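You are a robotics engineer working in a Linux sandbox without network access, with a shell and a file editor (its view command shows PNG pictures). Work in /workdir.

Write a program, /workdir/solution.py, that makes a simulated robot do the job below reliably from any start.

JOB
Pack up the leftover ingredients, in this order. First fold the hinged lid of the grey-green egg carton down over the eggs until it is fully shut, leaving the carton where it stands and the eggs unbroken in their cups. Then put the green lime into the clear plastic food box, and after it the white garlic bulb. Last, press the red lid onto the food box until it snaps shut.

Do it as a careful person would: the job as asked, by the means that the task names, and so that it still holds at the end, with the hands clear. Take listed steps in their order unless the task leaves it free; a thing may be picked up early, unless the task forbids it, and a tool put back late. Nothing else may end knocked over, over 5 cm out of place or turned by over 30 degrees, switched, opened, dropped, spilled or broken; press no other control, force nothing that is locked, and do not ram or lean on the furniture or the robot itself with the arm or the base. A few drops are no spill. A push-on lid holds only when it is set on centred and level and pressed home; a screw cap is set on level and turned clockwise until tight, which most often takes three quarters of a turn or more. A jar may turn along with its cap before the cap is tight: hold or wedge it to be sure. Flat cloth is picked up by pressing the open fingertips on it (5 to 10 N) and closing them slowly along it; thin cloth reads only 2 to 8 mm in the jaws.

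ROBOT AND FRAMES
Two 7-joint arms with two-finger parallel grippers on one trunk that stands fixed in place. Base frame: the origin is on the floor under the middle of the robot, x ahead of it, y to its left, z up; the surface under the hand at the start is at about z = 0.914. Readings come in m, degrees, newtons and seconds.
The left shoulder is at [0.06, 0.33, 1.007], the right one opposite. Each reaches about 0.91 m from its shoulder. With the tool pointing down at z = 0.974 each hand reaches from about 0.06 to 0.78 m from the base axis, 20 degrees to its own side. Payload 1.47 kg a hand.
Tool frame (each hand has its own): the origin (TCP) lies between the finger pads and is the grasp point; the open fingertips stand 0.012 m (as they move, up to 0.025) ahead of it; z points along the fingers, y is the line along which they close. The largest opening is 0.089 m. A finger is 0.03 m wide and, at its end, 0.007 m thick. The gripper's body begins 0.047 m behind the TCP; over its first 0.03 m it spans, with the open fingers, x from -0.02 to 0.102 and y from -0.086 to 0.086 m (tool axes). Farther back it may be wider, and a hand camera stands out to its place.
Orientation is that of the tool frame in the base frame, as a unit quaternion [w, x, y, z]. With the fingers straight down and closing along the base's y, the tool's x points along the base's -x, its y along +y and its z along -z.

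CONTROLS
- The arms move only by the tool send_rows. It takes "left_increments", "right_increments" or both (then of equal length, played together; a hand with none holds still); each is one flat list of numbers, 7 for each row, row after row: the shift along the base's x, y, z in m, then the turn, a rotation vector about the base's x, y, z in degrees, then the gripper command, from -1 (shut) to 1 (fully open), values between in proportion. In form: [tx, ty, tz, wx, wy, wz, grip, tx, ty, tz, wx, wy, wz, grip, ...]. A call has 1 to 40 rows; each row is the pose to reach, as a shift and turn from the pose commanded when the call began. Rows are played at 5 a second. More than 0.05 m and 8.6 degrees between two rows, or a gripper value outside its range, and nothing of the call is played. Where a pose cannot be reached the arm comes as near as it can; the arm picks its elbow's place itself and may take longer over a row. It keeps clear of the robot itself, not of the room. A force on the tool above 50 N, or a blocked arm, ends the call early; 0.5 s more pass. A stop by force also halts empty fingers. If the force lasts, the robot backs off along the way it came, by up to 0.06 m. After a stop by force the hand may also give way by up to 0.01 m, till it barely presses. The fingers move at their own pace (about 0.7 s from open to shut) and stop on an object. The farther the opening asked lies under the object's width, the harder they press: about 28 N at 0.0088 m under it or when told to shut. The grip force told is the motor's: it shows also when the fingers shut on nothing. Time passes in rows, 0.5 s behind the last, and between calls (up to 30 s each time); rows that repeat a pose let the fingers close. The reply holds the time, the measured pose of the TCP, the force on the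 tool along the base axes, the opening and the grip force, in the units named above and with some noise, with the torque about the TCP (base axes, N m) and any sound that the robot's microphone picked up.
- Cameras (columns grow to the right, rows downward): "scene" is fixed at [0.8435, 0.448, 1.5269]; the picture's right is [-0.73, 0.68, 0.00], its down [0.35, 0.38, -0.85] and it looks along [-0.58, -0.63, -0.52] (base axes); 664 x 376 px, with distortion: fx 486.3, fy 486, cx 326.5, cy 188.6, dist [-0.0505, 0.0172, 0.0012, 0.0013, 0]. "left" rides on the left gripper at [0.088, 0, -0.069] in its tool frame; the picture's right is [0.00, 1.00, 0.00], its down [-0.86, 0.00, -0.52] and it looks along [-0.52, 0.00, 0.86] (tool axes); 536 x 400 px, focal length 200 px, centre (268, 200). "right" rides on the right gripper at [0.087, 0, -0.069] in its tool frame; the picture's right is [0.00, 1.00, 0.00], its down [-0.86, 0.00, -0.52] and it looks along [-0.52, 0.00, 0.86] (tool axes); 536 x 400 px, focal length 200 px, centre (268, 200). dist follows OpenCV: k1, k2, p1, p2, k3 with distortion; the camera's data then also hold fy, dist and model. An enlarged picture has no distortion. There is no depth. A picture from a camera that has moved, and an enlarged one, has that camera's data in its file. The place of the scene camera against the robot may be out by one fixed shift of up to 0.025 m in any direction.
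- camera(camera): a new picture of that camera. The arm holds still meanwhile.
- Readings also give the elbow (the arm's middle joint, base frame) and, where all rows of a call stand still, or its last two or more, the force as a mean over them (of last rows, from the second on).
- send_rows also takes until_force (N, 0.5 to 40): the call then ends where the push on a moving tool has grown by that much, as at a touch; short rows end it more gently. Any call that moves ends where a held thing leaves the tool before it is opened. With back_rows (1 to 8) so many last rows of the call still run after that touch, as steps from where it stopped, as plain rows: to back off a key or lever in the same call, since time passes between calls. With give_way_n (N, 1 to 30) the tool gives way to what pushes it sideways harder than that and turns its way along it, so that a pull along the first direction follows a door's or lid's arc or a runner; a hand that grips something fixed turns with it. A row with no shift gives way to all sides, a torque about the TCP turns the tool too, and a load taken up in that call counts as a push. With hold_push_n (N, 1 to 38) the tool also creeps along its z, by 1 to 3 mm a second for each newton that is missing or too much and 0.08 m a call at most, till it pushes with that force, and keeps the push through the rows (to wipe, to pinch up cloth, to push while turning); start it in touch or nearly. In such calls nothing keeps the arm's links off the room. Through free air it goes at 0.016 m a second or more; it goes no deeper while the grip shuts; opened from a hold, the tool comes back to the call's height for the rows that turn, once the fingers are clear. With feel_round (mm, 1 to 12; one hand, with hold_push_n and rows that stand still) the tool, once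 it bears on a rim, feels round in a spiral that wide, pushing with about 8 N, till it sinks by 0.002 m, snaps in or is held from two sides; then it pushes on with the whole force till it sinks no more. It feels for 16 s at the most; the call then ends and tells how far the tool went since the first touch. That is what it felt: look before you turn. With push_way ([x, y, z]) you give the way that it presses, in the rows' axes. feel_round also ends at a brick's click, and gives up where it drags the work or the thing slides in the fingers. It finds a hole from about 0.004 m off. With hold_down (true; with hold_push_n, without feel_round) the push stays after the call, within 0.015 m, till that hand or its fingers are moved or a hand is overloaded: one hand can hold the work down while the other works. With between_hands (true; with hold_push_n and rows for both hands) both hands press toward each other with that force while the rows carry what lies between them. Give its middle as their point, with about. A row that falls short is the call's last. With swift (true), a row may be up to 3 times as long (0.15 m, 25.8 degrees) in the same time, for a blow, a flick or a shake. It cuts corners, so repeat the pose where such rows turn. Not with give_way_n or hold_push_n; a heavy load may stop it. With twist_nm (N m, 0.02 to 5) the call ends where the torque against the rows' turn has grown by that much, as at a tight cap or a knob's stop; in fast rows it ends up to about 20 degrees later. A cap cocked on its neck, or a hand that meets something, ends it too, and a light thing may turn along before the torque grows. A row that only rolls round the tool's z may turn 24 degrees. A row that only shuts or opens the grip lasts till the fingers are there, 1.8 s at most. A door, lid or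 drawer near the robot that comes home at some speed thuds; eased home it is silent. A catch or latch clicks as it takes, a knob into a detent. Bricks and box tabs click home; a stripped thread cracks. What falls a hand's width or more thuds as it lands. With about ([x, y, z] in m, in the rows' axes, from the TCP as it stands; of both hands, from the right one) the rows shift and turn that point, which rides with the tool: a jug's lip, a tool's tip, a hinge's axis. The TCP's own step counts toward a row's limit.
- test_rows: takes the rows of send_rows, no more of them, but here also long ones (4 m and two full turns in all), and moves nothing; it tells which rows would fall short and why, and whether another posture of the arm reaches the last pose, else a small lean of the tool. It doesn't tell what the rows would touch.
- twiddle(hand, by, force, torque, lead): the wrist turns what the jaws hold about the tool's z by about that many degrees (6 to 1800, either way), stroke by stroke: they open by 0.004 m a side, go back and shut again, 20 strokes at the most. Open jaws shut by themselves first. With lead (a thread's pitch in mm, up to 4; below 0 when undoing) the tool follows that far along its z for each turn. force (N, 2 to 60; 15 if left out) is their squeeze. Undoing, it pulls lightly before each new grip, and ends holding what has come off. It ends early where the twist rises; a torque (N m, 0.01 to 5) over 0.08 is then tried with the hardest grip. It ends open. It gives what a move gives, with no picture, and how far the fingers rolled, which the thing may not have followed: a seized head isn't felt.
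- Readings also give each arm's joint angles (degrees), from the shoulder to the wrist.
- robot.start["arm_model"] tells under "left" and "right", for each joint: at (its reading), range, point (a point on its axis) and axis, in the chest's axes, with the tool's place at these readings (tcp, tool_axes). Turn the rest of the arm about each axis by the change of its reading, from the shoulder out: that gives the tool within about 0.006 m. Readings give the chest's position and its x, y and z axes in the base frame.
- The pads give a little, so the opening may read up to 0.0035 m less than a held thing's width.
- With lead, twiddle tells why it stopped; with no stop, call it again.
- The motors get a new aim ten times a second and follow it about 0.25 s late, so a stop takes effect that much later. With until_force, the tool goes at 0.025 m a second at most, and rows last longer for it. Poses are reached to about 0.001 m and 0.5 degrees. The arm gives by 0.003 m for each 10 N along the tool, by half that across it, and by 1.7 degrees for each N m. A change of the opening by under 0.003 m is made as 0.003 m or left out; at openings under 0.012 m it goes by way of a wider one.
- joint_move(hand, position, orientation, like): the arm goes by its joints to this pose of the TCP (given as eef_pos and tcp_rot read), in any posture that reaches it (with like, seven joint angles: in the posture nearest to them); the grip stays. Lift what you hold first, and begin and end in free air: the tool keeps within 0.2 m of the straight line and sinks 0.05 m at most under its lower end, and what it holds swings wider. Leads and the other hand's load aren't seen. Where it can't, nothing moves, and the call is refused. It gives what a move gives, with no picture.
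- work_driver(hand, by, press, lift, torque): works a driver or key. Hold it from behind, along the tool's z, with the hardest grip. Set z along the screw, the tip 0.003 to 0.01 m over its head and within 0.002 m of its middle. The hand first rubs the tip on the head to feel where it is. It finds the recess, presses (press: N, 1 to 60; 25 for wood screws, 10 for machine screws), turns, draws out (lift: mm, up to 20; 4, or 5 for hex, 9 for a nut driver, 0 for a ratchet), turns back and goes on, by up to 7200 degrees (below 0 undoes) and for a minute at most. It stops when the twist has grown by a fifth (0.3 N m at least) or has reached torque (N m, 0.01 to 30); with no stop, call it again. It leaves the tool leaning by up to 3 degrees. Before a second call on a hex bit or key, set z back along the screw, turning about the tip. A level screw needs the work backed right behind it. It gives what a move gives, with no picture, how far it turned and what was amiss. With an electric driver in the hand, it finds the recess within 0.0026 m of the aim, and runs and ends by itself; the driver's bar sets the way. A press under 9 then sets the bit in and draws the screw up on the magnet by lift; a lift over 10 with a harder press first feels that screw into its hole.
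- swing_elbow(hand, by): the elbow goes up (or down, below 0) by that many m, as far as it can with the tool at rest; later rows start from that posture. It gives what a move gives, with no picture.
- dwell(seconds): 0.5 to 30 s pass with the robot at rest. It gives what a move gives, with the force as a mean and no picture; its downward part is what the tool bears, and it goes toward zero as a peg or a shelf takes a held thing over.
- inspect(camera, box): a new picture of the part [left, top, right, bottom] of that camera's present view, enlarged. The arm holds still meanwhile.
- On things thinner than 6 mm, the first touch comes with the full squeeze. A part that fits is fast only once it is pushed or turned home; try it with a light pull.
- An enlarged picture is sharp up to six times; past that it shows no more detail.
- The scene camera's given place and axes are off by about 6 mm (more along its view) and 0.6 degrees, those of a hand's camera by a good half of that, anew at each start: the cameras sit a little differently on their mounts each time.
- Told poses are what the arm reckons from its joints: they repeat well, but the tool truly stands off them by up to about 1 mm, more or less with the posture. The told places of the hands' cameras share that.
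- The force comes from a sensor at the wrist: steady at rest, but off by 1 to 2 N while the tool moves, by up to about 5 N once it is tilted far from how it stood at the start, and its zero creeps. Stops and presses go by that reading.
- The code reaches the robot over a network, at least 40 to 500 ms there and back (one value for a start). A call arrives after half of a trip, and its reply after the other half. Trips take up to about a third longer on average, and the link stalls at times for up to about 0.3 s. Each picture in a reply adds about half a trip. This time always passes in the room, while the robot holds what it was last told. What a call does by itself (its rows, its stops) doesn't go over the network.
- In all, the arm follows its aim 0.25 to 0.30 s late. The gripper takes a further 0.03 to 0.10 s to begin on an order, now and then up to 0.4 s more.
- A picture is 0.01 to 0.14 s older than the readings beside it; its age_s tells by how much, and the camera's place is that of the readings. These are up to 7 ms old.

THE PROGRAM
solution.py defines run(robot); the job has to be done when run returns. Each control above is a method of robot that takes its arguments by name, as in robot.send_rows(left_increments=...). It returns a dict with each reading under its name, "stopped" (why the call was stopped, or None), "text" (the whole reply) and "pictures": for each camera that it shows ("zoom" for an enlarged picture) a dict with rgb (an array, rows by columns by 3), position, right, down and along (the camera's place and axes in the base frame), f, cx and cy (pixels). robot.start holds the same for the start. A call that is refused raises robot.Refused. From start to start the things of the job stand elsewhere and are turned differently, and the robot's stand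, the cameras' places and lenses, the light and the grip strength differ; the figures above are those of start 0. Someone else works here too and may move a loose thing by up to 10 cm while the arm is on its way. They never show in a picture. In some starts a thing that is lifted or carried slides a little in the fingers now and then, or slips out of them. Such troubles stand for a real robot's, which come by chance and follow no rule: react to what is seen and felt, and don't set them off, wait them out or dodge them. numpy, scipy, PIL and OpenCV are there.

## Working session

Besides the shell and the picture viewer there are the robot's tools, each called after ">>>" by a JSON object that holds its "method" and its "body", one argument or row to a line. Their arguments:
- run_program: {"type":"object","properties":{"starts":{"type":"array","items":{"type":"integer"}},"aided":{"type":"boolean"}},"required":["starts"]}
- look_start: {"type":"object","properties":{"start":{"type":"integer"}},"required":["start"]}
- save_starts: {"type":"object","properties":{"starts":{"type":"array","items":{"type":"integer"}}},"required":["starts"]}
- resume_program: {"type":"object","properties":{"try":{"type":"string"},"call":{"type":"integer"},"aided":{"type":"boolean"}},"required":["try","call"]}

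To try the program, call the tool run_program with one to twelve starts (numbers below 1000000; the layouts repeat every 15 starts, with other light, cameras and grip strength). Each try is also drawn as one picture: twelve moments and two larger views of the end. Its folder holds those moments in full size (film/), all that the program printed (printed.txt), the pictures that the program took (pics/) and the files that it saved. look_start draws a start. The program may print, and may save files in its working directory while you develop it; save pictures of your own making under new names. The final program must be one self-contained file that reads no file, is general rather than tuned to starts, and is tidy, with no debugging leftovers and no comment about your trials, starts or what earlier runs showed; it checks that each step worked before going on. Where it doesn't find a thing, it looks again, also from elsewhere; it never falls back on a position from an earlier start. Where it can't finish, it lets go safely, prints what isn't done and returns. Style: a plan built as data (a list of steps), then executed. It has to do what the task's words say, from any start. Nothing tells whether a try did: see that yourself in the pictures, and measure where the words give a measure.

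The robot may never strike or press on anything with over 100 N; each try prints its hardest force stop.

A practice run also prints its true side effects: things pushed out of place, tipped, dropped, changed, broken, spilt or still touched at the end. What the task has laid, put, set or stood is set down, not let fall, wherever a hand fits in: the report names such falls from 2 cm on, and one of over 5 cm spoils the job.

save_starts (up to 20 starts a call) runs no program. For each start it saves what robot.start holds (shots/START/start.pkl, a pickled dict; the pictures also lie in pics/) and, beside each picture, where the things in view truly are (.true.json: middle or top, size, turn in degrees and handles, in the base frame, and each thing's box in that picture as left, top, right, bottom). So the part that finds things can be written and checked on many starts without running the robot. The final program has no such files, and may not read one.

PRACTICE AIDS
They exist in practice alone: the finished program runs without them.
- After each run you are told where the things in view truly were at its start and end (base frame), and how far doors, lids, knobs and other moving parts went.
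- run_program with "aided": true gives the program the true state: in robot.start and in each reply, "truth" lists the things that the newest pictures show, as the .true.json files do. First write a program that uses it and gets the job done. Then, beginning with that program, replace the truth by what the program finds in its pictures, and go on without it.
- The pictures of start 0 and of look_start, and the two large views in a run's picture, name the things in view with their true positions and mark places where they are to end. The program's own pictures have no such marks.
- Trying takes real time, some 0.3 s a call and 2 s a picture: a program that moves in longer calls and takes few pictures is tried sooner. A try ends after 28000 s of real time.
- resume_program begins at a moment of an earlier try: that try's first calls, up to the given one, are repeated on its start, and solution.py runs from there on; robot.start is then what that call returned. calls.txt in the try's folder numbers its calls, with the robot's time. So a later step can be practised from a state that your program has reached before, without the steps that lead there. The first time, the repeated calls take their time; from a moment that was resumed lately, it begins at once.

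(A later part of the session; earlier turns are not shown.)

```bash
cd /workdir; cat dev/p_vision.py; cat dev/p_debug.py dev/p_fault.py
```

```text
# ---------------------------------------------------------------- the things

class Shape:
    """A solid as a stack of level rounded rectangles, with stations spread round its outline.

    A ring is (height, half length, half width, corner radius). The origin lies in the middle of
    the solid's foot and x runs along its length.
    """

    def __init__(self, rings, stations, stretch=1.0):
        z, length, width, radius = np.array(rings, float).T[:, :, None]
        self.height, self.half_length, self.half_width = z.max(), stretch * length.max(), width.max()
        widest = np.argmax(width)
        arc = np.pi / 2 * radius[widest, 0]
        side, end = (2 * (half - radius)[widest, 0] + 1e-9 for half in (length, width))
        way = np.cumsum([0] + [arc, side, arc, end] * 2)
        at = (np.arange(stations) + 0.5) / stations * way[-1]
        angle = np.interp(at, way, np.radians([0, 90, 90, 180, 180, 270, 270, 360, 360]))
        along = np.interp(at, way, [1, 1, -1, -1, -1, -1, 1, 1, 1])
        across = np.interp(at, way, [1, 1, 1, 1, -1, -1, -1, -1, 1])
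        self.normals = np.c_[np.cos(angle), stretch * np.sin(angle), np.zeros(stations)]
        self.normals /= np.linalg.norm(self.normals, axis=1, keepdims=True)
        self.points = np.stack([stretch * (along * (length - radius) + radius * np.cos(angle)),
                                across * (width - radius) + radius * np.sin(angle),
                                z * np.ones(stations)], axis=-1)
        self.support = np.sum(self.points * self.normals, axis=-1)

    def outline(self, eye):
        """At each station, the point of the ring that stands out most from `eye` (own frame, one or many)."""
        eye = np.asarray(eye)[..., None, :]
        stands_out = (self.support - eye @ self.normals.T) / (eye[..., 2:] - self.points[..., 2])
        return self.points[np.argmax(stands_out, axis=-2), np.arange(len(self.normals))]

    def reach(self, angle):
        """How far a fruit of this shape extends from its middle, at that angle to its length."""
        return np.hypot(*(heading(angle)[:2] * (self.half_length, self.half_width)))


def ball(radius, waist, stretch=1.0):
    """A rounded fruit that is widest at the height `waist`."""
    angles = np.radians(np.arange(-40, 80, 20))
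    return Shape([(waist + 0.023 * np.sin(a), *[radius * np.cos(a)] * 3) for a in angles], 36, stretch)


@dataclass(eq=False)
class Thing:
    """`tint` is its colour as an offset from the counter's; `purity` is how far a hue may stray from that."""
    name: str
    shape: Shape
    tint: tuple
    purity: float = np.inf


LIME = Thing("lime", ball(0.0237, 0.021, 1.17), (-0.24, 0.55), 0.5)
GARLIC = Thing("garlic bulb", ball(0.0275, 0.015), (-0.11, -0.24))
BOX = Thing("food box", Shape([(0.002, 0.066, 0.031, 0.015), (0.056, 0.081, 0.045, 0.026)], 72), (-0.08, -0.18))
LID = Thing("red lid", Shape([(0.002, 0.083, 0.0487, 0.032), (0.012, 0.0845, 0.0487, 0.03)], 72), (0.7, -0.29), 0.6)

BOX_FLOOR, BOX_RIM, BOX_INSIDE = 0.004, 0.061, (0.074, 0.037)
LID_SEAT = 0.0525

CARTON_HINGE, CARTON_LID_DEPTH, CARTON_TOP = np.array([0.0, 0.053, 0.035]), 0.036, 0.070


def corners(half_length, near, far, z):
    return [(x, y, z) for x in (-half_length, half_length) for y in (near, far)]


CARTON_TRAY = corners(0.068, -0.043, 0.043, 0.0) + corners(0.078, -0.053, 0.053, 0.034)
CARTON_LID = corners(0.075, 0.002, 0.104, 0.0) + corners(0.066, 0.010, 0.096, CARTON_LID_DEPTH)


def on_carton_lid(angle, points):
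    """Points of the carton's frame, given as: along the hinge, out from it, above the plane of the lid's rim."""
    return CARTON_HINGE + turn([-1, 0, 0], angle).apply(np.multiply(points, (1, -1, 1)))


# ---------------------------------------------------------------- pictures

class View:
    """A picture of a hand camera. Colours are taken as log ratios, relative to the counter's own."""

    def __init__(self, picture, mount, tan=None):
        """`tan` is the counter's colour to this camera; a wide view of the worktop can do without."""
        axes = np.array([picture["right"], picture["down"], picture["along"]]).T
        self.told = Pose(np.array(picture["position"]), Rotation.from_matrix(axes))
        self.camera = self.told.nudged(mount[:3], mount[3:])
        self.focal, self.centre = picture["f"], np.array([picture["cx"], picture["cy"]])
        logs = np.log(cv2.GaussianBlur(picture["rgb"].astype(np.float32), (0, 0), 0.7) + 8)
        brightness, colour = logs.max(axis=-1), logs[..., :2] - logs[..., 1:]
        if tan is None:
            worktop = grid_round((0.42, -0.1), (0.16, 0.45), 0.01, COUNTER_Z)
            tan = np.nanmedian(self.read(colour, worktop[None])[0], axis=0)
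        bright = brightness >= np.median(brightness)
        counter = bright & (np.abs(colour - tan) < 0.14).all(axis=-1)
        counter = counter if counter.any() else bright
        self.tan = np.median(colour[counter], axis=0)
        self.brightness, self.colour = brightness - np.median(brightness[counter]), colour - self.tan
        self.lit = self.brightness > -0.9

    def sharp_edges(self):
        """A mask of them; the bare counter has none, not even in its glare and shadows."""
        layers = np.dstack([self.brightness, 1.5 * self.colour])
        detail = cv2.GaussianBlur(layers, (0, 0), 0.8) - cv2.GaussianBlur(layers, (0, 0), 2.5)
        return cv2.medianBlur((np.linalg.norm(detail, axis=-1) > 0.03).astype(np.uint8), 3)

    def bare_counter(self):
        return (self.sharp_edges() == 0) & (self.brightness > -0.55) & (np.linalg.norm(self.colour, axis=-1) < 0.28)

    def likeness(self, thing):
        """Per pixel: 0 for the counter's colour, 1 for the thing's."""
        tint = np.array(thing.tint) / np.dot(thing.tint, thing.tint)
        share, stray = self.colour @ tint, self.colour @ (tint[1], -tint[0])
        return (np.clip(share, 0, 1.2) * np.clip(2 - np.abs(stray) / thing.purity, 0, 1)).astype(np.float32)

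    def pixels(self, points):
        local = (points - self.camera.pos) @ self.camera.rot.as_matrix()
        return self.centre + self.focal * local[..., :2] / np.maximum(local[..., 2:], 1e-3)

    def read(self, image, points):
        """The image where a 2-D array of base-frame points shows in it; NaN outside the picture."""
        where = self.pixels(points).astype(np.float32) - 0.5
        return cv2.remap(image.astype(np.float32, copy=False), where, None, cv2.INTER_LINEAR,
                         borderValue=[np.nan] * 4)


@dataclass
class Edges:
    """Where a view shows a shape's outline: a camera ray, a model point and a normal for each station found."""
    rays: np.ndarray
    points: np.ndarray
    normals: np.ndarray
    contrast: np.ndarray

    def misfit(self, camera, pose):
        """How far each edge lies outside the outline of the shape at that pose."""
        eye, rays = pose.to_own(camera.pos), (pose.rot.inv() * camera.rot).apply(self.rays)
        hits = eye + rays * ((self.points[:, 2] - eye[2]) / rays[:, 2])[:, None]
        return np.sum((hits - self.points) * self.normals, axis=1)


@dataclass
class Fit:
    """A thing's pose in a picture, and the share of its outline that bears it out."""
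    pose: Pose = None
    share: float = 0.0


def best(fits):
    return max(fits, key=lambda fit: fit.share, default=Fit())


def trace(view, likeness, shape, pose, reach):
    """Find the sharpest drop in likeness within `reach` of each station of the outline."""
    points = shape.outline(pose.to_own(view.camera.pos))
    start, outward = pose.to_base(points), pose.rot.apply(shape.normals)
    step = 0.5 * max(view.camera.to_own(pose.pos)[2], 0.05) / view.focal
    half = int(np.ceil(reach / step)) + 2
    offsets = step * np.arange(-half - 3, half + 4)
    profiles = view.read(likeness, start[:, None] + offsets[:, None] * outward[:, None])
    drops = np.nan_to_num(profiles[:, :-6] - profiles[:, 6:])
    at = 1 + np.argmax(drops[:, 1:-1], axis=1)
    before, peak, after = (drops[np.arange(len(at)), at + k] for k in (-1, 0, 1))
    found = (peak > 0.25) & (peak >= before) & (peak > after)
    offset = step * (at - half + 0.5 * (after - before) / np.maximum(2 * peak - before - after, 1e-6))
    rays = view.camera.to_own(start + offset[:, None] * outward)
    return Edges(rays[found], points[found], shape.normals[found], peak[found])


LEVEL, FREE = [0, 1, 5], [0, 1, 2, 3, 4, 5]


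def settle(view, thing, pose, freedom=LEVEL, reaches=(0.012, 0.006, 0.003)):
    """Fit the thing's outline to the picture, starting from a pose nearby."""
    likeness = view.likeness(thing)
    for reach in reaches:
        edges, start = trace(view, likeness, thing.shape, pose, reach), pose
        if len(edges.rays) < 8:
            return Fit(pose)

        def moved(values):
            change = np.zeros(6)
            change[freedom] = values
            return start.nudged(change[:3], 20 * change[3:])

        pose = moved(least_squares(lambda values: np.r_[edges.misfit(view.camera, moved(values)), 0.05 * values],
                                   np.zeros(len(freedom)), loss="cauchy", f_scale=reach / 4, x_scale=0.01,
                                   gtol=None, ftol=1e-3, xtol=1e-3, max_nfev=12).x)
    tolerance = 0.002 + apart(pose, view.camera) / view.focal
    closeness = np.exp(-(edges.misfit(view.camera, pose) / tolerance) ** 2)
    return Fit(pose, closeness @ np.minimum(edges.contrast / 0.5, 1) / len(thing.shape.normals))


def grid_round(middle, span, step, z):
    axes = [np.arange(m - s, m + s + 1e-6, step) for m, s in zip(middle, span)]
    return np.stack(np.meshgrid(*axes, [z]), axis=-1).reshape(-1, 3)


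def search(view, thing, middle, span, z=COUNTER_Z, taken=()):
    """The best fit of the thing standing at height z within `span` (x, y) of `middle`, clear of boxes at `taken`."""
    likeness, shape, step = view.likeness(thing), thing.shape, 0.008
    spots = grid_round(middle, span, step, z)
    promising = view.read(cv2.blur(likeness * view.lit, (9, 9)), spots[:, None] + shape.height / 2 * UP)[:, 0] > 0.3
    sight = view.camera.pos - spots
    for pose, rise in product(taken, (0.0, 0.05)):
        in_front = spots + sight * rise / sight[:, 2:]
        promising &= (np.abs(pose.to_own(in_front)[:, :2]) > (0.085, 0.05)).any(axis=1)
    spots, candidates, starts = spots[promising], [], []
    for yaw in range(0, 180, 10 if shape.half_length > 0.05 else 45) if len(spots) else ():
        axes = turn(UP, yaw).as_matrix()
        points = spots[:, None] + shape.outline((view.camera.pos - spots) @ axes)[:, ::2] @ axes.T
        outward = 0.7 * step * shape.normals[::2] @ axes.T
        drops = np.nan_to_num(view.read(likeness, points - outward) - view.read(likeness, points + outward))
        scores = np.clip(drops, -0.3, 0.7).mean(axis=1)
        candidates += [(scores[i], *spots[i, :2], yaw) for i in np.argsort(-scores)[:30]]
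    for _, x, y, yaw in sorted(candidates, reverse=True):
        if len(starts) < 5 and all(np.hypot(x - other.pos[0], y - other.pos[1]) > 0.01 for other in starts):
            starts.append(standing(x, y, yaw, z))
    return best(settle(view, thing, start) for start in starts)


def lid_in(view, middle, span):
    """The lid in any attitude: it may lie on the counter or on the box, or lean on it."""
    rough = best(search(view, LID, middle, span, COUNTER_Z + z) for z in (0.0, 0.025, LID_SEAT))
    if rough.pose is None:
        return rough
    tilts = [(0, 0)] + [(0.7, 0), (-0.7, 0), (0, 0.35), (0, -0.35)] * int(rough.share < 0.85)
    fit = best(settle(view, LID, rough.pose.nudged([0, 0, 0], [*tilt, 0]), FREE, (0.03, 0.02, 0.012, 0.006, 0.003))
               for tilt in tilts)
    if abs(fit.pose.pos[2] - COUNTER_Z) < 0.008 and fit.pose.tilt < 6:
        return Fit(settle(view, LID, standing(*fit.pose.pos[:2], fit.pose.yaw)).pose, fit.share)
    return fit


def white_bulb(view, spots):
    """For each spot, the share of a bulb's outline round it along which the picture is whiter inside than out."""
    whiteness = view.brightness - view.colour.sum(axis=-1)
    round_ = np.array([heading(angle) for angle in range(0, 360, 10)])
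    inner, outer = (view.read(whiteness, spots[:, None] + radius * round_ + 0.02 * UP) for radius in (0.022, 0.030))
    return np.clip(np.nan_to_num(inner - outer) / 0.15, -1, 1).mean(axis=1)


def contents(view, box):
    """The fruit that a view from above shows in the box, with their poses in the box's frame."""
    found, spots = {}, grid_round((0, 0), (0.05, 0.012), 0.002, BOX_FLOOR)
    lime = search(view, LIME, box.pos, (0.06, 0.06), COUNTER_Z + BOX_FLOOR)
    if lime.share > 0.5 and (np.abs(box.to_own(lime.pose.pos)[:2]) < BOX_INSIDE).all():
        found[LIME] = box.inverse() @ lime.pose
        spots = spots[np.linalg.norm(spots - found[LIME].pos, axis=1) > 0.035]
    shares = white_bulb(view, box.to_base(spots))
    if shares.max() > 0.67:
        found[GARLIC] = Pose(spots[np.argmax(shares)], Rotation.identity())
    return found


def room_round(view, fruit):
    """For each 5 degrees of bearing, how far from the fruit's middle the counter is bare."""
    radii = np.arange(0.038, 0.076, 0.002)
    rays = np.array([heading(angle) for angle in range(0, 360, 5)])[:, None] * radii[:, None]
    blocked = view.read(view.sharp_edges(), fruit.pos + 0.018 * UP + rays) > 0.5
    return np.where(blocked, radii, radii[-1]).min(axis=1)


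def carton_in(views, middle, span, near=None):
    """The carton's pose and its lid's angle, by the best overlap of its two halves with its colours.

    With `near` (pose, angle) only that estimate is refined. None if the carton doesn't show.
    """
    votes = []
    for view in views:
        redder, yellower = np.moveaxis(cv2.GaussianBlur(view.colour, (0, 0), 1.0), -1, 0)
        pulp = (0.11 * yellower - 0.24 * redder > 0.014) & (np.abs(yellower + 0.2) < 0.1) & (redder < -0.12)
        pulp = cv2.medianBlur((pulp & view.lit).astype(np.uint8), 5)
        solid = cv2.dilate(view.sharp_edges() | (np.hypot(redder, yellower) > 0.2), np.ones((7, 7)))
        solid = cv2.erode(solid, np.ones((11, 11))) & cv2.dilate(pulp, np.ones((91, 91)))
        votes.append(np.select([pulp > 0, solid > 0], [1.0, 0.7], -1.0).astype(np.float32))

    def overlap(values):
        """The votes under the carton's image, and that image's area."""
        pose, total = standing(*values[:3]), np.zeros(2)
        parts = [pose.to_base(CARTON_TRAY), pose.to_base(on_carton_lid(np.clip(values[3], 0, 150), CARTON_LID))]
        for view, vote in zip(views, votes):
            mask = np.zeros(vote.shape, np.uint8)
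            for part in parts:
                cv2.fillConvexPoly(mask, cv2.convexHull((16 * view.pixels(part) - 8).astype(np.int32)), 1, shift=4)
            total += np.array([cv2.mean(vote, mask)[0], 1]) * cv2.countNonZero(mask)
        return total

    def refine(start, rounds):
        simplex = start + np.vstack([np.zeros(4), np.diag([0.015, 0.015, 12, 15])])
        return minimize(lambda values: -overlap(values)[0], start, method="Nelder-Mead",
                        options=dict(initial_simplex=simplex, maxfev=rounds))

    if near:
        starts = [np.array([*near[0].pos[:2], near[0].yaw, near[1]])]
    else:
        spots = grid_round(middle, span, 0.01, COUNTER_Z + 0.05)
        density = np.nan_to_num(views[-1].read(cv2.blur((votes[-1] == 1) * 1.0, (51, 51)), spots[:, None]))
        x, y, _ = spots[np.argmax(density)]
        rough = [refine(np.array([x, y, yaw, angle]), 70) for yaw in range(0, 360, 45) for angle in (5, 80)]
        starts = [result.x for result in sorted(rough, key=lambda result: result.fun)[:4]]
    values = min((refine(start, 200) for start in starts), key=lambda result: result.fun).x
    score, area = overlap(values)
    return (standing(*values[:3]), np.clip(values[3], 0, 150)) if score > 0.55 * area else None


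def calibrate(views, lid):
    """How the camera truly sits on its mount, from views all round the lid; also the misfit that is left."""
    poses = [settle(view, LID, lid, FREE, (0.02, 0.012, 0.006, 0.003)).pose for view in views]
    traces = [trace(view, view.likeness(LID), LID.shape, pose, 0.002) for view, pose in zip(views, poses)]
    if min(len(edges.rays) for edges in traces) < 45:
        return np.zeros(6), np.inf
    usual = np.array([0.0035, 0.0035, 0.0035, 0.007, 0.007, 0.007])

    def misfits(values):
        pose = lid.nudged([*values[6:8], 0], [0, 0, values[8]])
        gaps = np.concatenate([edges.misfit(view.told.nudged(values[:3], values[3:6]), pose)
                               for view, edges in zip(views, traces)])
        return np.r_[gaps / (1 + (gaps / 0.0005) ** 2) ** 0.25, 0.0005 * values[:6] / usual]

    result = least_squares(misfits, np.zeros(9), x_scale=0.005)
    return result.x[:6], np.median(np.abs(result.fun))


# ---- dev tracing
import builtins as _b, time as _t
_LOG=open('log.txt','w'); _S={'n':0,'clock':0,'T':{}}
np.set_printoptions(precision=4,suppress=True,linewidth=200)
def _log(*a): _LOG.write('%3d %5.0f '%(_S['n'],_S['clock'])+' '.join(map(str,a))+'\n'); _LOG.flush()
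def print(*a): _b.print(*a); _log('PRINT',*a)
def _fmt(v):
    if isinstance(v,Pose): return '(%.4f %.4f %.4f y%.1f t%.1f)'%(*v.pos,v.yaw,v.tilt)
    if isinstance(v,Fit): return '%.2f %s'%(v.share,_fmt(v.pose))
    if isinstance(v,Thing): return v.name
    if isinstance(v,dict): return '{'+', '.join(_fmt(k)+':'+_fmt(x) for k,x in v.items())+'}'
    if isinstance(v,(tuple,list)): return '['+' '.join(_fmt(x) for x in v)+']'
    if isinstance(v,View): return ''
    if isinstance(v,float): return '%.4f'%v
    return str(v)
def _wrap(o,name,show=lambda a:''):
    f=o[name] if isinstance(o,dict) else getattr(o,name)
    def g(*a,**k):
        r=f(*a,**k); _log(name,show(a),'->',_fmt(r)); return r
    if isinstance(o,dict): o[name]=g
    else: setattr(o,name,g)
_wrap(Job,'recognise',lambda a:a[2].name)
_wrap(Job,'still_there',lambda a:a[2].name+' '+_fmt(settle(a[1],a[2],a[0].places[a[2]]))+' was '+_fmt(a[0].places[a[2]]))
_wrap(Job,'choose_grip')
_wrap(Job,'grip_shown',lambda a:(lambda e,f:'%.2f d %s rot %s'%(f.share,e.to_own(f.pose.pos)*1e3,(e.rot.inv()*f.pose.rot).as_rotvec(degrees=True).round(1)))(a[0].right.pose@a[2].inverse(),settle(a[1],LID,a[0].right.pose@a[2].inverse(),FREE,(0.02,0.012,0.008,0.004,0.002))))
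_wrap(Arm,'feel',lambda a:'left %.4f at %s'%(apart(a[0].pose,a[1]),_fmt(a[0].pose)))
_wrap(Arm,'push',lambda a:'%d z %.4f F %s %s'%(a[1],a[0].pose.pos[2],a[0].reply[a[0].name+'_wrist_force'],a[0].heard))
_wrap(Arm,'set_jaws',lambda a:'%.3f gap %.4f at %s'%(a[1],a[0].gap,_fmt(a[0].pose)))
for _n in ('carton_in','calibrate','contents'): _wrap(globals(),_n)
_take0=Arm._take
def _take(self,r):
    _take0(self,r); _S['n']+=1; _S['clock']=r.get('clock',_S['clock']); h=self.name; j=self.reply[h+'_joint angles']
    ex=[l[:170] for l in r['text'].split('\n') if not l.startswith(('left','right','chest','clock','picture')) and 'changed by as much' not in l and 'camera' not in l]
    if ex or abs(j[2])>75 or abs(j[6])>145 or self.reply[h+'_elbow'][2]<1.1: _log('    !',h,self.reply[h+'_eef_pos'],j,self.reply[h+'_elbow'][2],ex)
    for t in r.get('truth',[]):
        if t['name'] in ('lime','garlic bulb','food box','lid','egg box'):
            key=(t['centre'],t['yaw'],t['tilt'])
            if _S['T'].get(t['name'])!=key and 'right' not in r.get('pictures',{'right':0}).keys()^{'right'} and r.get('pictures'): _S['T'][t['name']]=key; _log('      truth',t['name'],*key)
Arm._take=_take

# ---- dev fault injection
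_F={'rng':None,'todo':{},'k':0,'thing':None}
_move0=Arm.move
def _move(self,*goals,**kw):
    if self.name=='right':
        if _F['rng'] is None:
            _F['rng']=r=np.random.default_rng(int(abs(self.robot.start['right_eef_pos'][0]*1e4+self.robot.start['left_eef_pos'][1]*1e7))+SEED)
            _F['todo']={n:(int(r.choice([2,2,2,3])),r.uniform(0.5,1)) for n in FAULTS}; SCATTER and _F['todo'].update(lid=(2,0.99)); _log('FAULTS',_F['todo'])
        if not self.holding: _F['k']=0
        else:
            _F['k']+=1; t=_F['thing']
            if t in _F['todo'] and _F['todo'][t][0]==_F['k']:
                k,s=_F['todo'].pop(t); s=s if k<3 else s/3
                P=self._between(self.pose,self.side*self.reply['right_joint angles'][6],goals[0],kw.get('pace',0.04))
                _move0(self,P[min(len(P)-1,int(s*len(P)))],pace=kw.get('pace',0.04))
                if SCATTER and t=='lid':
                    d=_F['rng'].uniform(0.02,0.05)*heading(_F['rng'].uniform(0,360)); _move0(self,Pose(self.pose.pos+d,self.pose.rot))
                _move0(self,self.pose,opening=self.gap+(0.008 if t!='lid' else 0.003)); _log('DROP',t,k,s,_fmt(self.pose))
                _move0(self,self.pose,self.pose,opening=0)
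                return 'the held thing left the tool'
    return _move0(self,*goals,**kw)
Arm.move=_move
def _mark(name,get):
    f=getattr(Job,name)
    def g(self,*a):
        _F['thing']=get(a); return f(self,*a)
    setattr(Job,name,g)
_mark('pick_fruit',lambda a:a[0].name); _mark('pinch_lid',lambda a:'lid')
```

```bash
cd /workdir; for s in 61 62 68; do echo == $s; grep -E "PRINT|DROP|feel|still_there|choose_grip|grip_shown|push" runs/022_start$s/log.txt | sed -n '14,200p' | cut -c1-200 | head -50; done
```

```text
== 61
 68   117 feel left 0.0004 at (0.5059 -0.0986 0.9581 y-89.4 t0.3) -> False
 69   119 feel left 0.0030 at (0.5060 -0.0989 0.9521 y-89.4 t0.3) -> True
 72   122 grip_shown 0.83 d [-1.3568 -0.5785 -0.8671] rot [-0.1 -0.7 -0.3] -> (0.0000 -0.0423 0.0381 y180.0 t0.0)
 75   131 DROP lid 2 0.99 (0.6271 -0.0775 1.0388 y94.7 t20.3)
 76   133 PRINT press the red lid onto the food box: the right hand did not get through: the held thing left the tool
 82   139 choose_grip  -> [(0.7030 -0.0923 0.9140 y94.9 t0.0) (0.0000 0.0423 0.0381 y-0.0 t0.0)]
 84   143 still_there red lid 0.85 (0.6680 -0.0743 0.9685 y90.1 t13.1) was (0.6681 -0.0751 0.9686 y89.7 t13.1) -> True
 85   145 feel left 0.0016 at (0.6169 -0.0734 1.0006 y89.6 t12.6) -> False
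 86   147 feel left 0.0006 at (0.6186 -0.0737 0.9937 y90.0 t13.2) -> False
 87   148 PRINT press the red lid onto the food box: the lid's rim is not in the jaws
 95   162 feel left 0.0007 at (0.6287 0.0248 0.9674 y-0.5 t9.0) -> False
 96   170 feel left 0.0010 at (0.6330 -0.1532 0.9686 y0.1 t0.3) -> False
 96   170 PRINT press the red lid onto the food box: the lid leaned on the box
101   175 choose_grip  -> [(0.7022 -0.0921 0.9140 y-85.2 t0.0) (0.0000 -0.0423 0.0381 y180.0 t0.0)]
103   179 still_there red lid 0.90 (0.6366 -0.2197 0.9140 y101.4 t0.0) was (0.6363 -0.2182 0.9140 y101.4 t0.0) -> True
104   181 feel left 0.0016 at (0.6773 -0.2099 0.9566 y-78.9 t0.1) -> False
105   183 feel left 0.0027 at (0.6777 -0.2104 0.9517 y-78.4 t0.1) -> True
108   187 grip_shown 0.83 d [-1.4894 -0.1196 -0.7309] rot [ 0.5 -1.  -0. ] -> (0.0000 -0.0423 0.0381 y180.0 t0.0)
110   193 grip_shown 0.78 d [-1.6211  1.9951  0.1617] rot [ 0.4 -0.1  0.3] -> (0.0000 -0.0423 0.0381 y180.0 t0.0)
110   193 still_there food box 0.32 (0.7048 -0.0882 0.9140 y91.3 t0.0) was (0.7022 -0.0921 0.9140 y94.8 t0.0) -> True
113   199 feel left 0.0005 at (0.6504 -0.0969 1.0070 y94.8 t19.9) -> False
115   203 feel left 0.0106 at (0.6636 -0.0941 1.0147 y94.6 t0.5) -> True
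115   203 PRINT press the red lid onto the food box: the lid did not slip over the rim
117   211 feel left 0.0452 at (0.6790 -0.2099 1.0123 y-78.6 t0.3) -> True
127   223 choose_grip  -> [(0.7076 -0.0877 0.9140 y-89.8 t0.0) (0.0200 -0.0423 0.0381 y180.0 t0.0)]
129   227 still_there red lid 0.91 (0.6337 -0.2288 0.9140 y112.1 t0.0) was (0.6337 -0.2279 0.9140 y112.0 t0.0) -> True
130   229 feel left 0.0009 at (0.6652 -0.1929 0.9574 y-68.0 t0.3) -> False
131   231 feel left 0.0028 at (0.6656 -0.1933 0.9519 y-68.0 t0.3) -> True
134   235 grip_shown 0.82 d [-0.8036 -0.3721 -1.073 ] rot [-0.1 -0.8  0.1] -> (0.0200 -0.0423 0.0381 y180.0 t0.0)
136   240 grip_shown 0.80 d [-0.4221  1.8214 -0.285 ] rot [-0.   0.3  0.5] -> (0.0200 -0.0423 0.0381 y180.0 t0.0)
136   240 still_there food box 0.31 (0.7077 -0.0872 0.9140 y90.4 t0.0) was (0.7076 -0.0877 0.9140 y90.2 t0.0) -> True
139   246 feel left 0.0023 at (0.6535 -0.1077 1.0070 y90.4 t20.0) -> True
141   251 feel left 0.0087 at (0.6670 -0.1089 1.0099 y90.2 t0.2) -> True
141   251 PRINT press the red lid onto the food box: the lid did not slip over the rim
151   267 choose_grip  -> [(0.7075 -0.0886 0.9140 y-89.7 t0.0) (0.0200 -0.0423 0.0381 y180.0 t0.0)]
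153   271 still_there red lid 0.91 (0.5849 -0.2348 0.9140 y85.9 t0.0) was (0.5851 -0.2346 0.9140 y85.7 t0.0) -> True
154   273 feel left 0.0005 at (0.6291 -0.2176 0.9584 y-94.3 t0.2) -> False
155   276 feel left 0.0032 at (0.6293 -0.2182 0.9522 y-94.3 t0.3) -> True
158   280 grip_shown 0.84 d [-0.7457 -0.5093 -0.8748] rot [ 0.3 -0.4 -0.1] -> (0.0200 -0.0423 0.0381 y180.0 t0.0)
159   284 PRINT press the red lid onto the food box: the right hand did not get through: stopped in row 16 (right hand): the held thing left the tool; the commanded pose is now the measured one
165   291 choose_grip  -> [(0.7075 -0.0886 0.9140 y-89.7 t0.0) (0.0200 -0.0423 0.0381 y-0.0 t0.0)]
167   295 still_there red lid 0.80 (0.6813 -0.2358 0.9360 y18.2 t14.8) was (0.6798 -0.2366 0.9356 y18.2 t14.8) -> True
168   297 feel left 0.0008 at (0.6998 -0.2707 0.9859 y18.2 t14.8) -> False
169   299 feel left 0.0031 at (0.7009 -0.2714 0.9808 y18.2 t14.8) -> True
172   303 grip_shown 0.77 d [ 4.7263 -0.0864 -0.8612] rot [0.8 2.2 1.5] -> (0.0126 -0.0420 0.0401 y-1.5 t2.4)
172   303 PRINT press the red lid onto the food box: the lid has slid in the jaws
174   309 feel left 0.0006 at (0.6288 -0.2177 0.9677 y85.9 t0.1) -> False
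175   312 feel left 0.0119 at (0.6290 -0.2176 0.9590 y85.9 t0.3) -> True
185   325 choose_grip  -> [(0.7077 -0.0886 0.9140 y-89.7 t0.0) (0.0200 -0.0423 0.0381 y180.0 t0.0)]
187   328 still_there red lid 0.91 (0.5862 -0.2355 0.9140 y85.5 t0.0) was (0.5865 -0.2340 0.9140 y85.4 t0.0) -> True
== 62
 67   129 feel left 0.0006 at (0.4130 -0.0674 0.9577 y89.9 t0.2) -> False
 68   131 feel left 0.0024 at (0.4129 -0.0676 0.9515 y90.4 t0.0) -> True
 71   135 grip_shown 0.81 d [-0.534  -0.0582  0.0357] rot [0.6 0.4 0.1] -> (0.0000 -0.0423 0.0381 y-0.0 t0.0)
 74   141 DROP lid 2 0.99 (0.5970 -0.1673 1.0375 y7.6 t20.0)
 75   142 PRINT press the red lid onto the food box: the right hand did not get through: the held thing left the tool
 85   160 feel left 0.0096 at (0.6880 -0.0349 0.9772 y104.3 t12.8) -> True
 87   169 feel left 0.0011 at (0.5178 -0.0763 0.9677 y104.1 t0.1) -> False
 87   169 PRINT press the red lid onto the food box: the lid leaned on the box
 96   179 choose_grip  -> [(0.6054 -0.1445 0.9140 y10.3 t0.0) (0.0000 0.0423 0.0381 y-0.0 t0.0)]
 98   183 still_there red lid 0.84 (0.4679 -0.0832 0.9140 y-2.3 t0.0) was (0.4675 -0.0832 0.9140 y-2.3 t0.0) -> True
 99   186 feel left 0.0003 at (0.4692 -0.0413 0.9581 y-2.3 t0.6) -> False
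100   188 feel left 0.0026 at (0.4692 -0.0408 0.9517 y-2.3 t0.3) -> True
103   192 grip_shown 0.81 d [0.0756 0.0822 0.5079] rot [ 1.4  0.7 -0.2] -> (0.0000 0.0423 0.0381 y-0.0 t0.0)
105   194 grip_shown 0.68 d [ 0.0538 -0.3916 -0.5957] rot [0.  1.1 0. ] -> (0.0000 0.0423 0.0381 y-0.0 t0.0)
105   194 still_there food box 0.28 (0.6090 -0.1484 0.9140 y10.8 t0.0) was (0.6054 -0.1445 0.9140 y10.3 t0.0) -> True
108   201 feel left 0.0010 at (0.5965 -0.0944 1.0071 y10.8 t20.0) -> False
110   206 feel left 0.0085 at (0.5985 -0.1067 1.0103 y10.2 t0.2) -> True
110   206 PRINT press the red lid onto the food box: the lid did not slip over the rim
112   213 feel left 0.0004 at (0.4695 -0.0410 0.9669 y-2.5 t0.2) -> False
113   217 feel left 0.0055 at (0.4687 -0.0407 0.9526 y-1.9 t0.3) -> True
123   230 choose_grip  -> [(0.6075 -0.1511 0.9140 y-169.4 t0.0) (0.0000 -0.0423 0.0381 y180.0 t0.0)]
125   235 still_there red lid 0.85 (0.4678 -0.0831 0.9140 y178.6 t0.0) was (0.4674 -0.0833 0.9140 y178.6 t0.0) -> True
126   237 feel left 0.0009 at (0.4687 -0.0409 0.9573 y-1.6 t0.3) -> False
127   240 feel left 0.0023 at (0.4687 -0.0405 0.9513 y-1.1 t0.4) -> True
130   244 grip_shown 0.82 d [ 0.3771 -0.1399 -0.1215] rot [-0.1 -0.8 -0.4] -> (0.0000 -0.0423 0.0381 y180.0 t0.0)
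132   246 grip_shown 0.68 d [ 0.2147  0.1612 -0.5054] rot [ 0.4 -1.   0.1] -> (0.0000 -0.0423 0.0381 y180.0 t0.0)
132   246 still_there food box 0.26 (0.6103 -0.1496 0.9140 y10.3 t0.0) was (0.6075 -0.1511 0.9140 y10.6 t0.0) -> True
135   253 feel left 0.0004 at (0.5980 -0.0999 1.0073 y10.7 t20.2) -> False
137   259 feel left 0.0051 at (0.6011 -0.1143 1.0041 y10.6 t0.0) -> True
144   268 still_there red lid 0.83 (0.6089 -0.1568 0.9663 y10.4 t1.3) was (0.6090 -0.1571 0.9663 y10.6 t1.3) -> True
145   273 feel left 0.0067 at (0.6087 -0.1572 1.0030 y100.6 t0.1) -> True
146   277 push 12 z 1.0026 F [-2.1, 0.0, 12.3]  -> None
147   280 push 20 z 1.0024 F [-4.7, -1.1, 20.0]  -> None
148   284 push 28 z 1.0013 F [-5.8, -1.3, 28.3] heard: snap -> None
153   290 PRINT All done.
== 68
 68   115 feel left 0.0010 at (0.3270 0.0013 0.9572 y90.2 t0.2) -> False
 69   117 feel left 0.0031 at (0.3276 0.0009 0.9521 y90.0 t0.5) -> True
 72   121 grip_shown 0.84 d [ 0.7027  0.3667 -0.818 ] rot [-0.1  1.  -0.2] -> (0.0000 0.0423 0.0381 y-0.0 t0.0)
 75   126 DROP lid 2 0.99 (0.4939 0.0812 1.0374 y80.6 t19.9)
 76   127 PRINT press the red lid onto the food box: the right hand did not get through: the held thing left the tool
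 82   134 choose_grip  -> [(0.5205 0.0359 0.9140 y81.0 t0.0) (-0.0350 0.0423 0.0381 y-0.0 t0.0)]
 84   137 still_there red lid 0.80 (0.5558 0.0774 0.9690 y86.9 t14.1) was (0.5560 0.0772 0.9690 y87.2 t14.1) -> True
 85   139 feel left 0.0006 at (0.5212 0.0482 1.0258 y86.9 t10.3) -> False
 86   142 feel left 0.0006 at (0.5204 0.0476 1.0164 y86.9 t10.3) -> False
 89   144 grip_shown 0.70 d [-1.5062 -0.1156 -0.3349] rot [-0.7  0.6 -0.1] -> (-0.0350 0.0423 0.0381 y-0.0 t0.0)
 91   147 grip_shown 0.69 d [-1.4022 -0.0423 -0.3793] rot [-0.   0.4  0.1] -> (-0.0350 0.0423 0.0381 y-0.0 t0.0)
 91   147 still_there food box 0.29 (0.5193 0.0263 0.9140 y81.2 t0.0) was (0.5205 0.0359 0.9140 y81.0 t0.0) -> False
 91   147 PRINT press the red lid onto the food box: the food box has been moved
 93   153 feel left 0.0006 at (0.3274 -0.0342 0.9674 y89.8 t0.2) -> False
 94   158 feel left 0.0057 at (0.3274 -0.0342 0.9528 y89.8 t0.4) -> True
104   171 choose_grip  -> [(0.5206 0.0363 0.9140 y80.9 t0.0) (0.0000 0.0423 0.0381 y-0.0 t0.0)]
106   175 still_there red lid 0.90 (0.3697 -0.0001 0.9140 y89.8 t0.0) was (0.3696 -0.0007 0.9140 y89.8 t0.0) -> True
107   177 feel left 0.0006 at (0.3276 -0.0010 0.9581 y89.8 t0.2) -> False
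108   179 feel left 0.0030 at (0.3276 -0.0005 0.9521 y89.8 t0.2) -> True
111   183 grip_shown 0.83 d [ 0.9838  0.0521 -0.3887] rot [-0.2  0.7 -0.3] -> (0.0000 0.0423 0.0381 y-0.0 t0.0)
113   185 grip_shown 0.81 d [ 1.0881 -0.0218  0.0246] rot [0.3 0.4 0.2] -> (0.0000 0.0423 0.0381 y-0.0 t0.0)
113   185 still_there food box 0.31 (0.5205 0.0363 0.9140 y80.3 t0.0) was (0.5206 0.0363 0.9140 y80.9 t0.0) -> True
116   191 feel left 0.0003 at (0.4694 0.0448 1.0070 y80.9 t20.3) -> False
118   196 feel left 0.0057 at (0.4842 0.0426 1.0050 y80.8 t0.2) -> True
125   204 still_there red lid 0.83 (0.5260 0.0350 0.9661 y80.5 t0.9) was (0.5251 0.0356 0.9662 y80.6 t0.9) -> True
126   210 feel left 0.0076 at (0.5255 0.0360 1.0038 y-9.3 t0.1) -> True
127   214 push 12 z 1.0034 F [-0.5, -0.5, 11.9]  -> None
128   217 push 20 z 1.0031 F [-2.6, -2.6, 19.6]  -> None
129   220 push 28 z 1.0019 F [-4.7, -4.9, 27.5] heard: snap -> None
134   226 PRINT All done.
```

```bash
cd /workdir; grep -nE "truth food|recognise food|PRINT|DROP|still_there food|feel|choose_grip" runs/022_start62/log.txt | sed -n '18,70p' | cut -c1-190; echo; grep -nE "truth food|recognise food|PRINT|DROP|still_there food|choose_grip" runs/022_start61/log.txt | sed -n '8,60p' | cut -c1-190
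```

```text
72: 64   124 recognise food box -> 0.73 (0.6093 -0.1329 0.9140 y7.7 t0.0)
74: 64   124 choose_grip  -> [(0.6093 -0.1329 0.9140 y7.7 t0.0) (0.0000 -0.0423 0.0381 y-0.0 t0.0)]
77: 67   129 feel left 0.0006 at (0.4130 -0.0674 0.9577 y89.9 t0.2) -> False
78: 68   131 feel left 0.0024 at (0.4129 -0.0676 0.9515 y90.4 t0.0) -> True
83: 74   141 DROP lid 2 0.99 (0.5970 -0.1673 1.0375 y7.6 t20.0)
84: 75   142 PRINT press the red lid onto the food box: the right hand did not get through: the held thing left the tool
94: 85   160 feel left 0.0096 at (0.6880 -0.0349 0.9772 y104.3 t12.8) -> True
95: 87   169 feel left 0.0011 at (0.5178 -0.0763 0.9677 y104.1 t0.1) -> False
96: 87   169 PRINT press the red lid onto the food box: the lid leaned on the box
99: 90   173       truth food box [0.606, -0.144, 0.944] 10.0 0
106: 96   179 recognise food box -> 0.78 (0.6054 -0.1445 0.9140 y10.3 t0.0)
108: 96   179 choose_grip  -> [(0.6054 -0.1445 0.9140 y10.3 t0.0) (0.0000 0.0423 0.0381 y-0.0 t0.0)]
111: 99   186 feel left 0.0003 at (0.4692 -0.0413 0.9581 y-2.3 t0.6) -> False
112:100   188 feel left 0.0026 at (0.4692 -0.0408 0.9517 y-2.3 t0.3) -> True
116:103   192       truth food box [0.608, -0.15, 0.944] 11.0 0
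123:105   194 still_there food box 0.28 (0.6090 -0.1484 0.9140 y10.8 t0.0) was (0.6054 -0.1445 0.9140 y10.3 t0.0) -> True
124:108   201 feel left 0.0010 at (0.5965 -0.0944 1.0071 y10.8 t20.0) -> False
125:110   206 feel left 0.0085 at (0.5985 -0.1067 1.0103 y10.2 t0.2) -> True
126:110   206 PRINT press the red lid onto the food box: the lid did not slip over the rim
127:112   213 feel left 0.0004 at (0.4695 -0.0410 0.9669 y-2.5 t0.2) -> False
128:113   217 feel left 0.0055 at (0.4687 -0.0407 0.9526 y-1.9 t0.3) -> True
137:123   230 recognise food box -> 0.74 (0.6075 -0.1511 0.9140 y10.6 t0.0)
139:123   230 choose_grip  -> [(0.6075 -0.1511 0.9140 y-169.4 t0.0) (0.0000 -0.0423 0.0381 y180.0 t0.0)]
142:126   237 feel left 0.0009 at (0.4687 -0.0409 0.9573 y-1.6 t0.3) -> False
143:127   240 feel left 0.0023 at (0.4687 -0.0405 0.9513 y-1.1 t0.4) -> True
151:132   246 still_there food box 0.26 (0.6103 -0.1496 0.9140 y10.3 t0.0) was (0.6075 -0.1511 0.9140 y10.6 t0.0) -> True
152:135   253 feel left 0.0004 at (0.5980 -0.0999 1.0073 y10.7 t20.2) -> False
153:137   259 feel left 0.0051 at (0.6011 -0.1143 1.0041 y10.6 t0.0) -> True
157:142   266       truth food box [0.608, -0.156, 0.944] 11.0 0
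163:145   273 feel left 0.0067 at (0.6087 -0.1572 1.0030 y100.6 t0.1) -> True
170:153   290       truth food box [0.607, -0.157, 0.944] 11.0 0
174:153   290 PRINT All done.

59: 53    94 still_there food box 0.59 (0.7055 -0.0947 0.9140 y92.3 t0.0) was (0.7024 -0.0948 0.9140 y94.8 t0.0) -> True
65: 60   106       truth food box [0.701, -0.094, 0.944] 94.0 0
67: 60   106 recognise food box -> 0.65 (0.7021 -0.0918 0.9140 y94.9 t0.0)
72: 65   111 recognise food box -> 0.65 (0.7030 -0.0923 0.9140 y94.9 t0.0)
74: 65   111 choose_grip  -> [(0.7030 -0.0923 0.9140 y-85.1 t0.0) (0.0000 -0.0423 0.0381 y180.0 t0.0)]
83: 75   131 DROP lid 2 0.99 (0.6271 -0.0775 1.0388 y94.7 t20.3)
84: 76   133 PRINT press the red lid onto the food box: the right hand did not get through: the held thing left the tool
90: 82   139 choose_grip  -> [(0.7030 -0.0923 0.9140 y94.9 t0.0) (0.0000 0.0423 0.0381 y-0.0 t0.0)]
96: 87   148 PRINT press the red lid onto the food box: the lid's rim is not in the jaws
104: 96   170 PRINT press the red lid onto the food box: the lid leaned on the box
107: 99   174       truth food box [0.701, -0.094, 0.944] 95.0 0
112:101   175 recognise food box -> 0.67 (0.7022 -0.0921 0.9140 y94.8 t0.0)
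114:101   175 choose_grip  -> [(0.7022 -0.0921 0.9140 y-85.2 t0.0) (0.0000 -0.0423 0.0381 y180.0 t0.0)]
122:108   187       truth food box [0.705, -0.09, 0.944] 91.0 0
131:110   193 still_there food box 0.32 (0.7048 -0.0882 0.9140 y91.3 t0.0) was (0.7022 -0.0921 0.9140 y94.8 t0.0) -> True
134:115   203 PRINT press the red lid onto the food box: the lid did not slip over the rim
139:121   217       truth food box [0.706, -0.089, 0.944] 90.0 0
146:127   223 recognise food box -> 0.66 (0.7076 -0.0877 0.9140 y90.2 t0.0)
148:127   223 choose_grip  -> [(0.7076 -0.0877 0.9140 y-89.8 t0.0) (0.0200 -0.0423 0.0381 y180.0 t0.0)]
161:136   240 still_there food box 0.31 (0.7077 -0.0872 0.9140 y90.4 t0.0) was (0.7076 -0.0877 0.9140 y90.2 t0.0) -> True
164:141   251 PRINT press the red lid onto the food box: the lid did not slip over the rim
168:145   261       truth food box [0.706, -0.09, 0.944] 90.0 0
175:151   267 recognise food box -> 0.60 (0.7075 -0.0886 0.9140 y90.3 t0.0)
177:151   267 choose_grip  -> [(0.7075 -0.0886 0.9140 y-89.7 t0.0) (0.0200 -0.0423 0.0381 y180.0 t0.0)]
187:159   284 PRINT press the red lid onto the food box: the right hand did not get through: stopped in row 16 (right hand): the held thing left the tool; the commanded pose is now the measu
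193:165   291 choose_grip  -> [(0.7075 -0.0886 0.9140 y-89.7 t0.0) (0.0200 -0.0423 0.0381 y-0.0 t0.0)]
202:172   303 PRINT press the red lid onto the food box: the lid has slid in the jaws
212:185   325 recognise food box -> 0.61 (0.7077 -0.0886 0.9140 y90.3 t0.0)
214:185   325 choose_grip  -> [(0.7077 -0.0886 0.9140 y-89.7 t0.0) (0.0200 -0.0423 0.0381 y180.0 t0.0)]
226:194   342 still_there food box 0.29 (0.7077 -0.0879 0.9140 y90.3 t0.0) was (0.7077 -0.0886 0.9140 y90.3 t0.0) -> True
229:199   352 PRINT press the red lid onto the food box: the lid did not slip over the rim
236:206   369       truth food box [0.706, -0.092, 0.944] 90.0 0
243:212   374 recognise food box -> 0.60 (0.7087 -0.0894 0.9140 y90.4 t0.0)
245:212   374 choose_grip  -> [(0.7087 -0.0894 0.9140 y-89.6 t0.0) (0.0200 -0.0423 0.0381 y180.0 t0.0)]
257:221   392 still_there food box 0.30 (0.7080 -0.0899 0.9140 y90.3 t0.0) was (0.7087 -0.0894 0.9140 y90.4 t0.0) -> True
263:231   410       truth food box [0.706, -0.088, 0.944] 90.0 0
277:244   438       truth food box [0.704, -0.09, 0.944] 90.0 0
281:244   438 PRINT All done.
```

```bash
cd /workdir; ls runs | tr '\n' ' '; echo; for d in runs/*_start1 runs/*_start16 runs/*_start31 runs/*_start46; do [ -f $d/log.txt ] || continue; echo == $d; grep -E "PRINT|DROP|choose_grip|still_there food|feel.* t(19|20)\.|feel.* 1\.0[01].* t0|truth food" $d/log.txt | tail -22 | cut -c1-170; done
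```

```text
002_start9 003_start0 004_start0 005_start0 006_start0 007_start0 008_start0 009_start0 010_start0 011_start0 012_start0 013_start1 013_start14 013_start3 013_start6 013_start8 013_start9 014_start17 014_start19 014_start20 014_start22 014_start25 014_start26 014_start27 014_start28 015_start19 015_start22 015_start28 015_start8 016_start30 016_start31 016_start32 016_start33 016_start34 016_start35 016_start36 016_start39 016_start40 016_start41 016_start42 016_start44 021_start30 021_start46 021_start47 021_start48 021_start49 021_start50 021_start51 021_start52 021_start53 021_start54 021_start55 021_start56 022_start60 022_start61 022_start62 022_start63 022_start65 022_start66 022_start68 022_start69 022_start70 022_start72 022_start73 022_start74 
== runs/016_start31
 10    24 feel left 0.0081 at (0.5038 0.1785 1.0083 y0.5 t0.1) -> True
 16    32       truth food box [0.701, -0.092, 0.944] 94.0 0
 35    67 still_there food box 0.60 (0.7026 -0.0935 0.9140 y95.2 t0.0) was (0.7015 -0.0934 0.9140 y94.7 t0.0) -> True
 42    79       truth food box [0.701, -0.098, 0.944] 94.0 0
 53    92 still_there food box 0.59 (0.7035 -0.0991 0.9140 y93.0 t0.0) was (0.7017 -0.0992 0.9140 y94.6 t0.0) -> True
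 60   104       truth food box [0.701, -0.097, 0.944] 94.0 0
 65   110 choose_grip  -> [(0.7018 -0.0983 0.9140 y-85.5 t0.0) (0.0000 -0.0423 0.0381 y-0.0 t0.0)]
 74   127 still_there food box 0.36 (0.7029 -0.0985 0.9140 y94.6 t0.0) was (0.7018 -0.0983 0.9140 y94.5 t0.0) -> True
 84   145       truth food box [0.703, -0.096, 0.944] 94.0 0
 94   165       truth food box [0.704, -0.095, 0.944] 93.0 0
 94   165 PRINT All done.
== runs/021_start46
103   178 PRINT press the red lid onto the food box: the right hand did not get through: the held thing left the tool
112   190 choose_grip  -> [(0.7031 -0.0927 0.9140 y94.5 t0.0) (0.0000 0.0423 0.0381 y-0.0 t0.0)]
121   203 still_there food box 0.35 (0.7034 -0.0924 0.9140 y94.4 t0.0) was (0.7031 -0.0927 0.9140 y94.5 t0.0) -> True
124   210 feel left 0.0035 at (0.6481 -0.0972 1.0080 y94.5 t19.8) -> True
126   214 feel left 0.0102 at (0.6615 -0.0958 1.0121 y94.0 t0.7) -> True
126   214 PRINT press the red lid onto the food box: the lid did not slip over the rim
134   232       truth food box [0.704, -0.093, 0.944] 93.0 0
137   237 choose_grip  -> [(0.7056 -0.0929 0.9140 y93.1 t0.0) (-0.0200 0.0423 0.0381 y-0.0 t0.0)]
146   250 still_there food box 0.35 (0.7059 -0.0930 0.9140 y93.1 t0.0) was (0.7056 -0.0929 0.9140 y93.1 t0.0) -> True
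149   257 feel left 0.0040 at (0.6509 -0.1153 1.0067 y93.0 t19.9) -> True
151   262 feel left 0.0104 at (0.6643 -0.1148 1.0123 y92.8 t0.9) -> True
151   262 PRINT press the red lid onto the food box: the lid did not slip over the rim
153   265 PRINT let go: the right hand did not get through: stopped in row 8 (right hand): the held thing left the tool; the commanded pose is now the measured one
156   268       truth food box [0.705, -0.093, 0.944] 92.0 0
159   273 choose_grip  -> [(0.7056 -0.0929 0.9140 y-86.9 t0.0) (0.0350 -0.0423 0.0381 y-0.0 t0.0)]
168   290 still_there food box 0.31 (0.7036 -0.0960 0.9140 y96.8 t0.0) was (0.7056 -0.0929 0.9140 y93.1 t0.0) -> True
170   294 PRINT press the red lid onto the food box: the right hand did not get through: stopped in row 5 (right hand): the force on the tool changed by as much as was as
183   318 choose_grip  -> [(0.7066 -0.0935 0.9140 y91.8 t0.0) (-0.0200 0.0423 0.0381 y-0.0 t0.0)]
192   332 still_there food box 0.36 (0.7071 -0.0938 0.9140 y91.7 t0.0) was (0.7066 -0.0935 0.9140 y91.8 t0.0) -> True
202   350       truth food box [0.706, -0.091, 0.944] 90.0 0
214   375       truth food box [0.706, -0.09, 0.944] 90.0 0
214   375 PRINT All done.
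```

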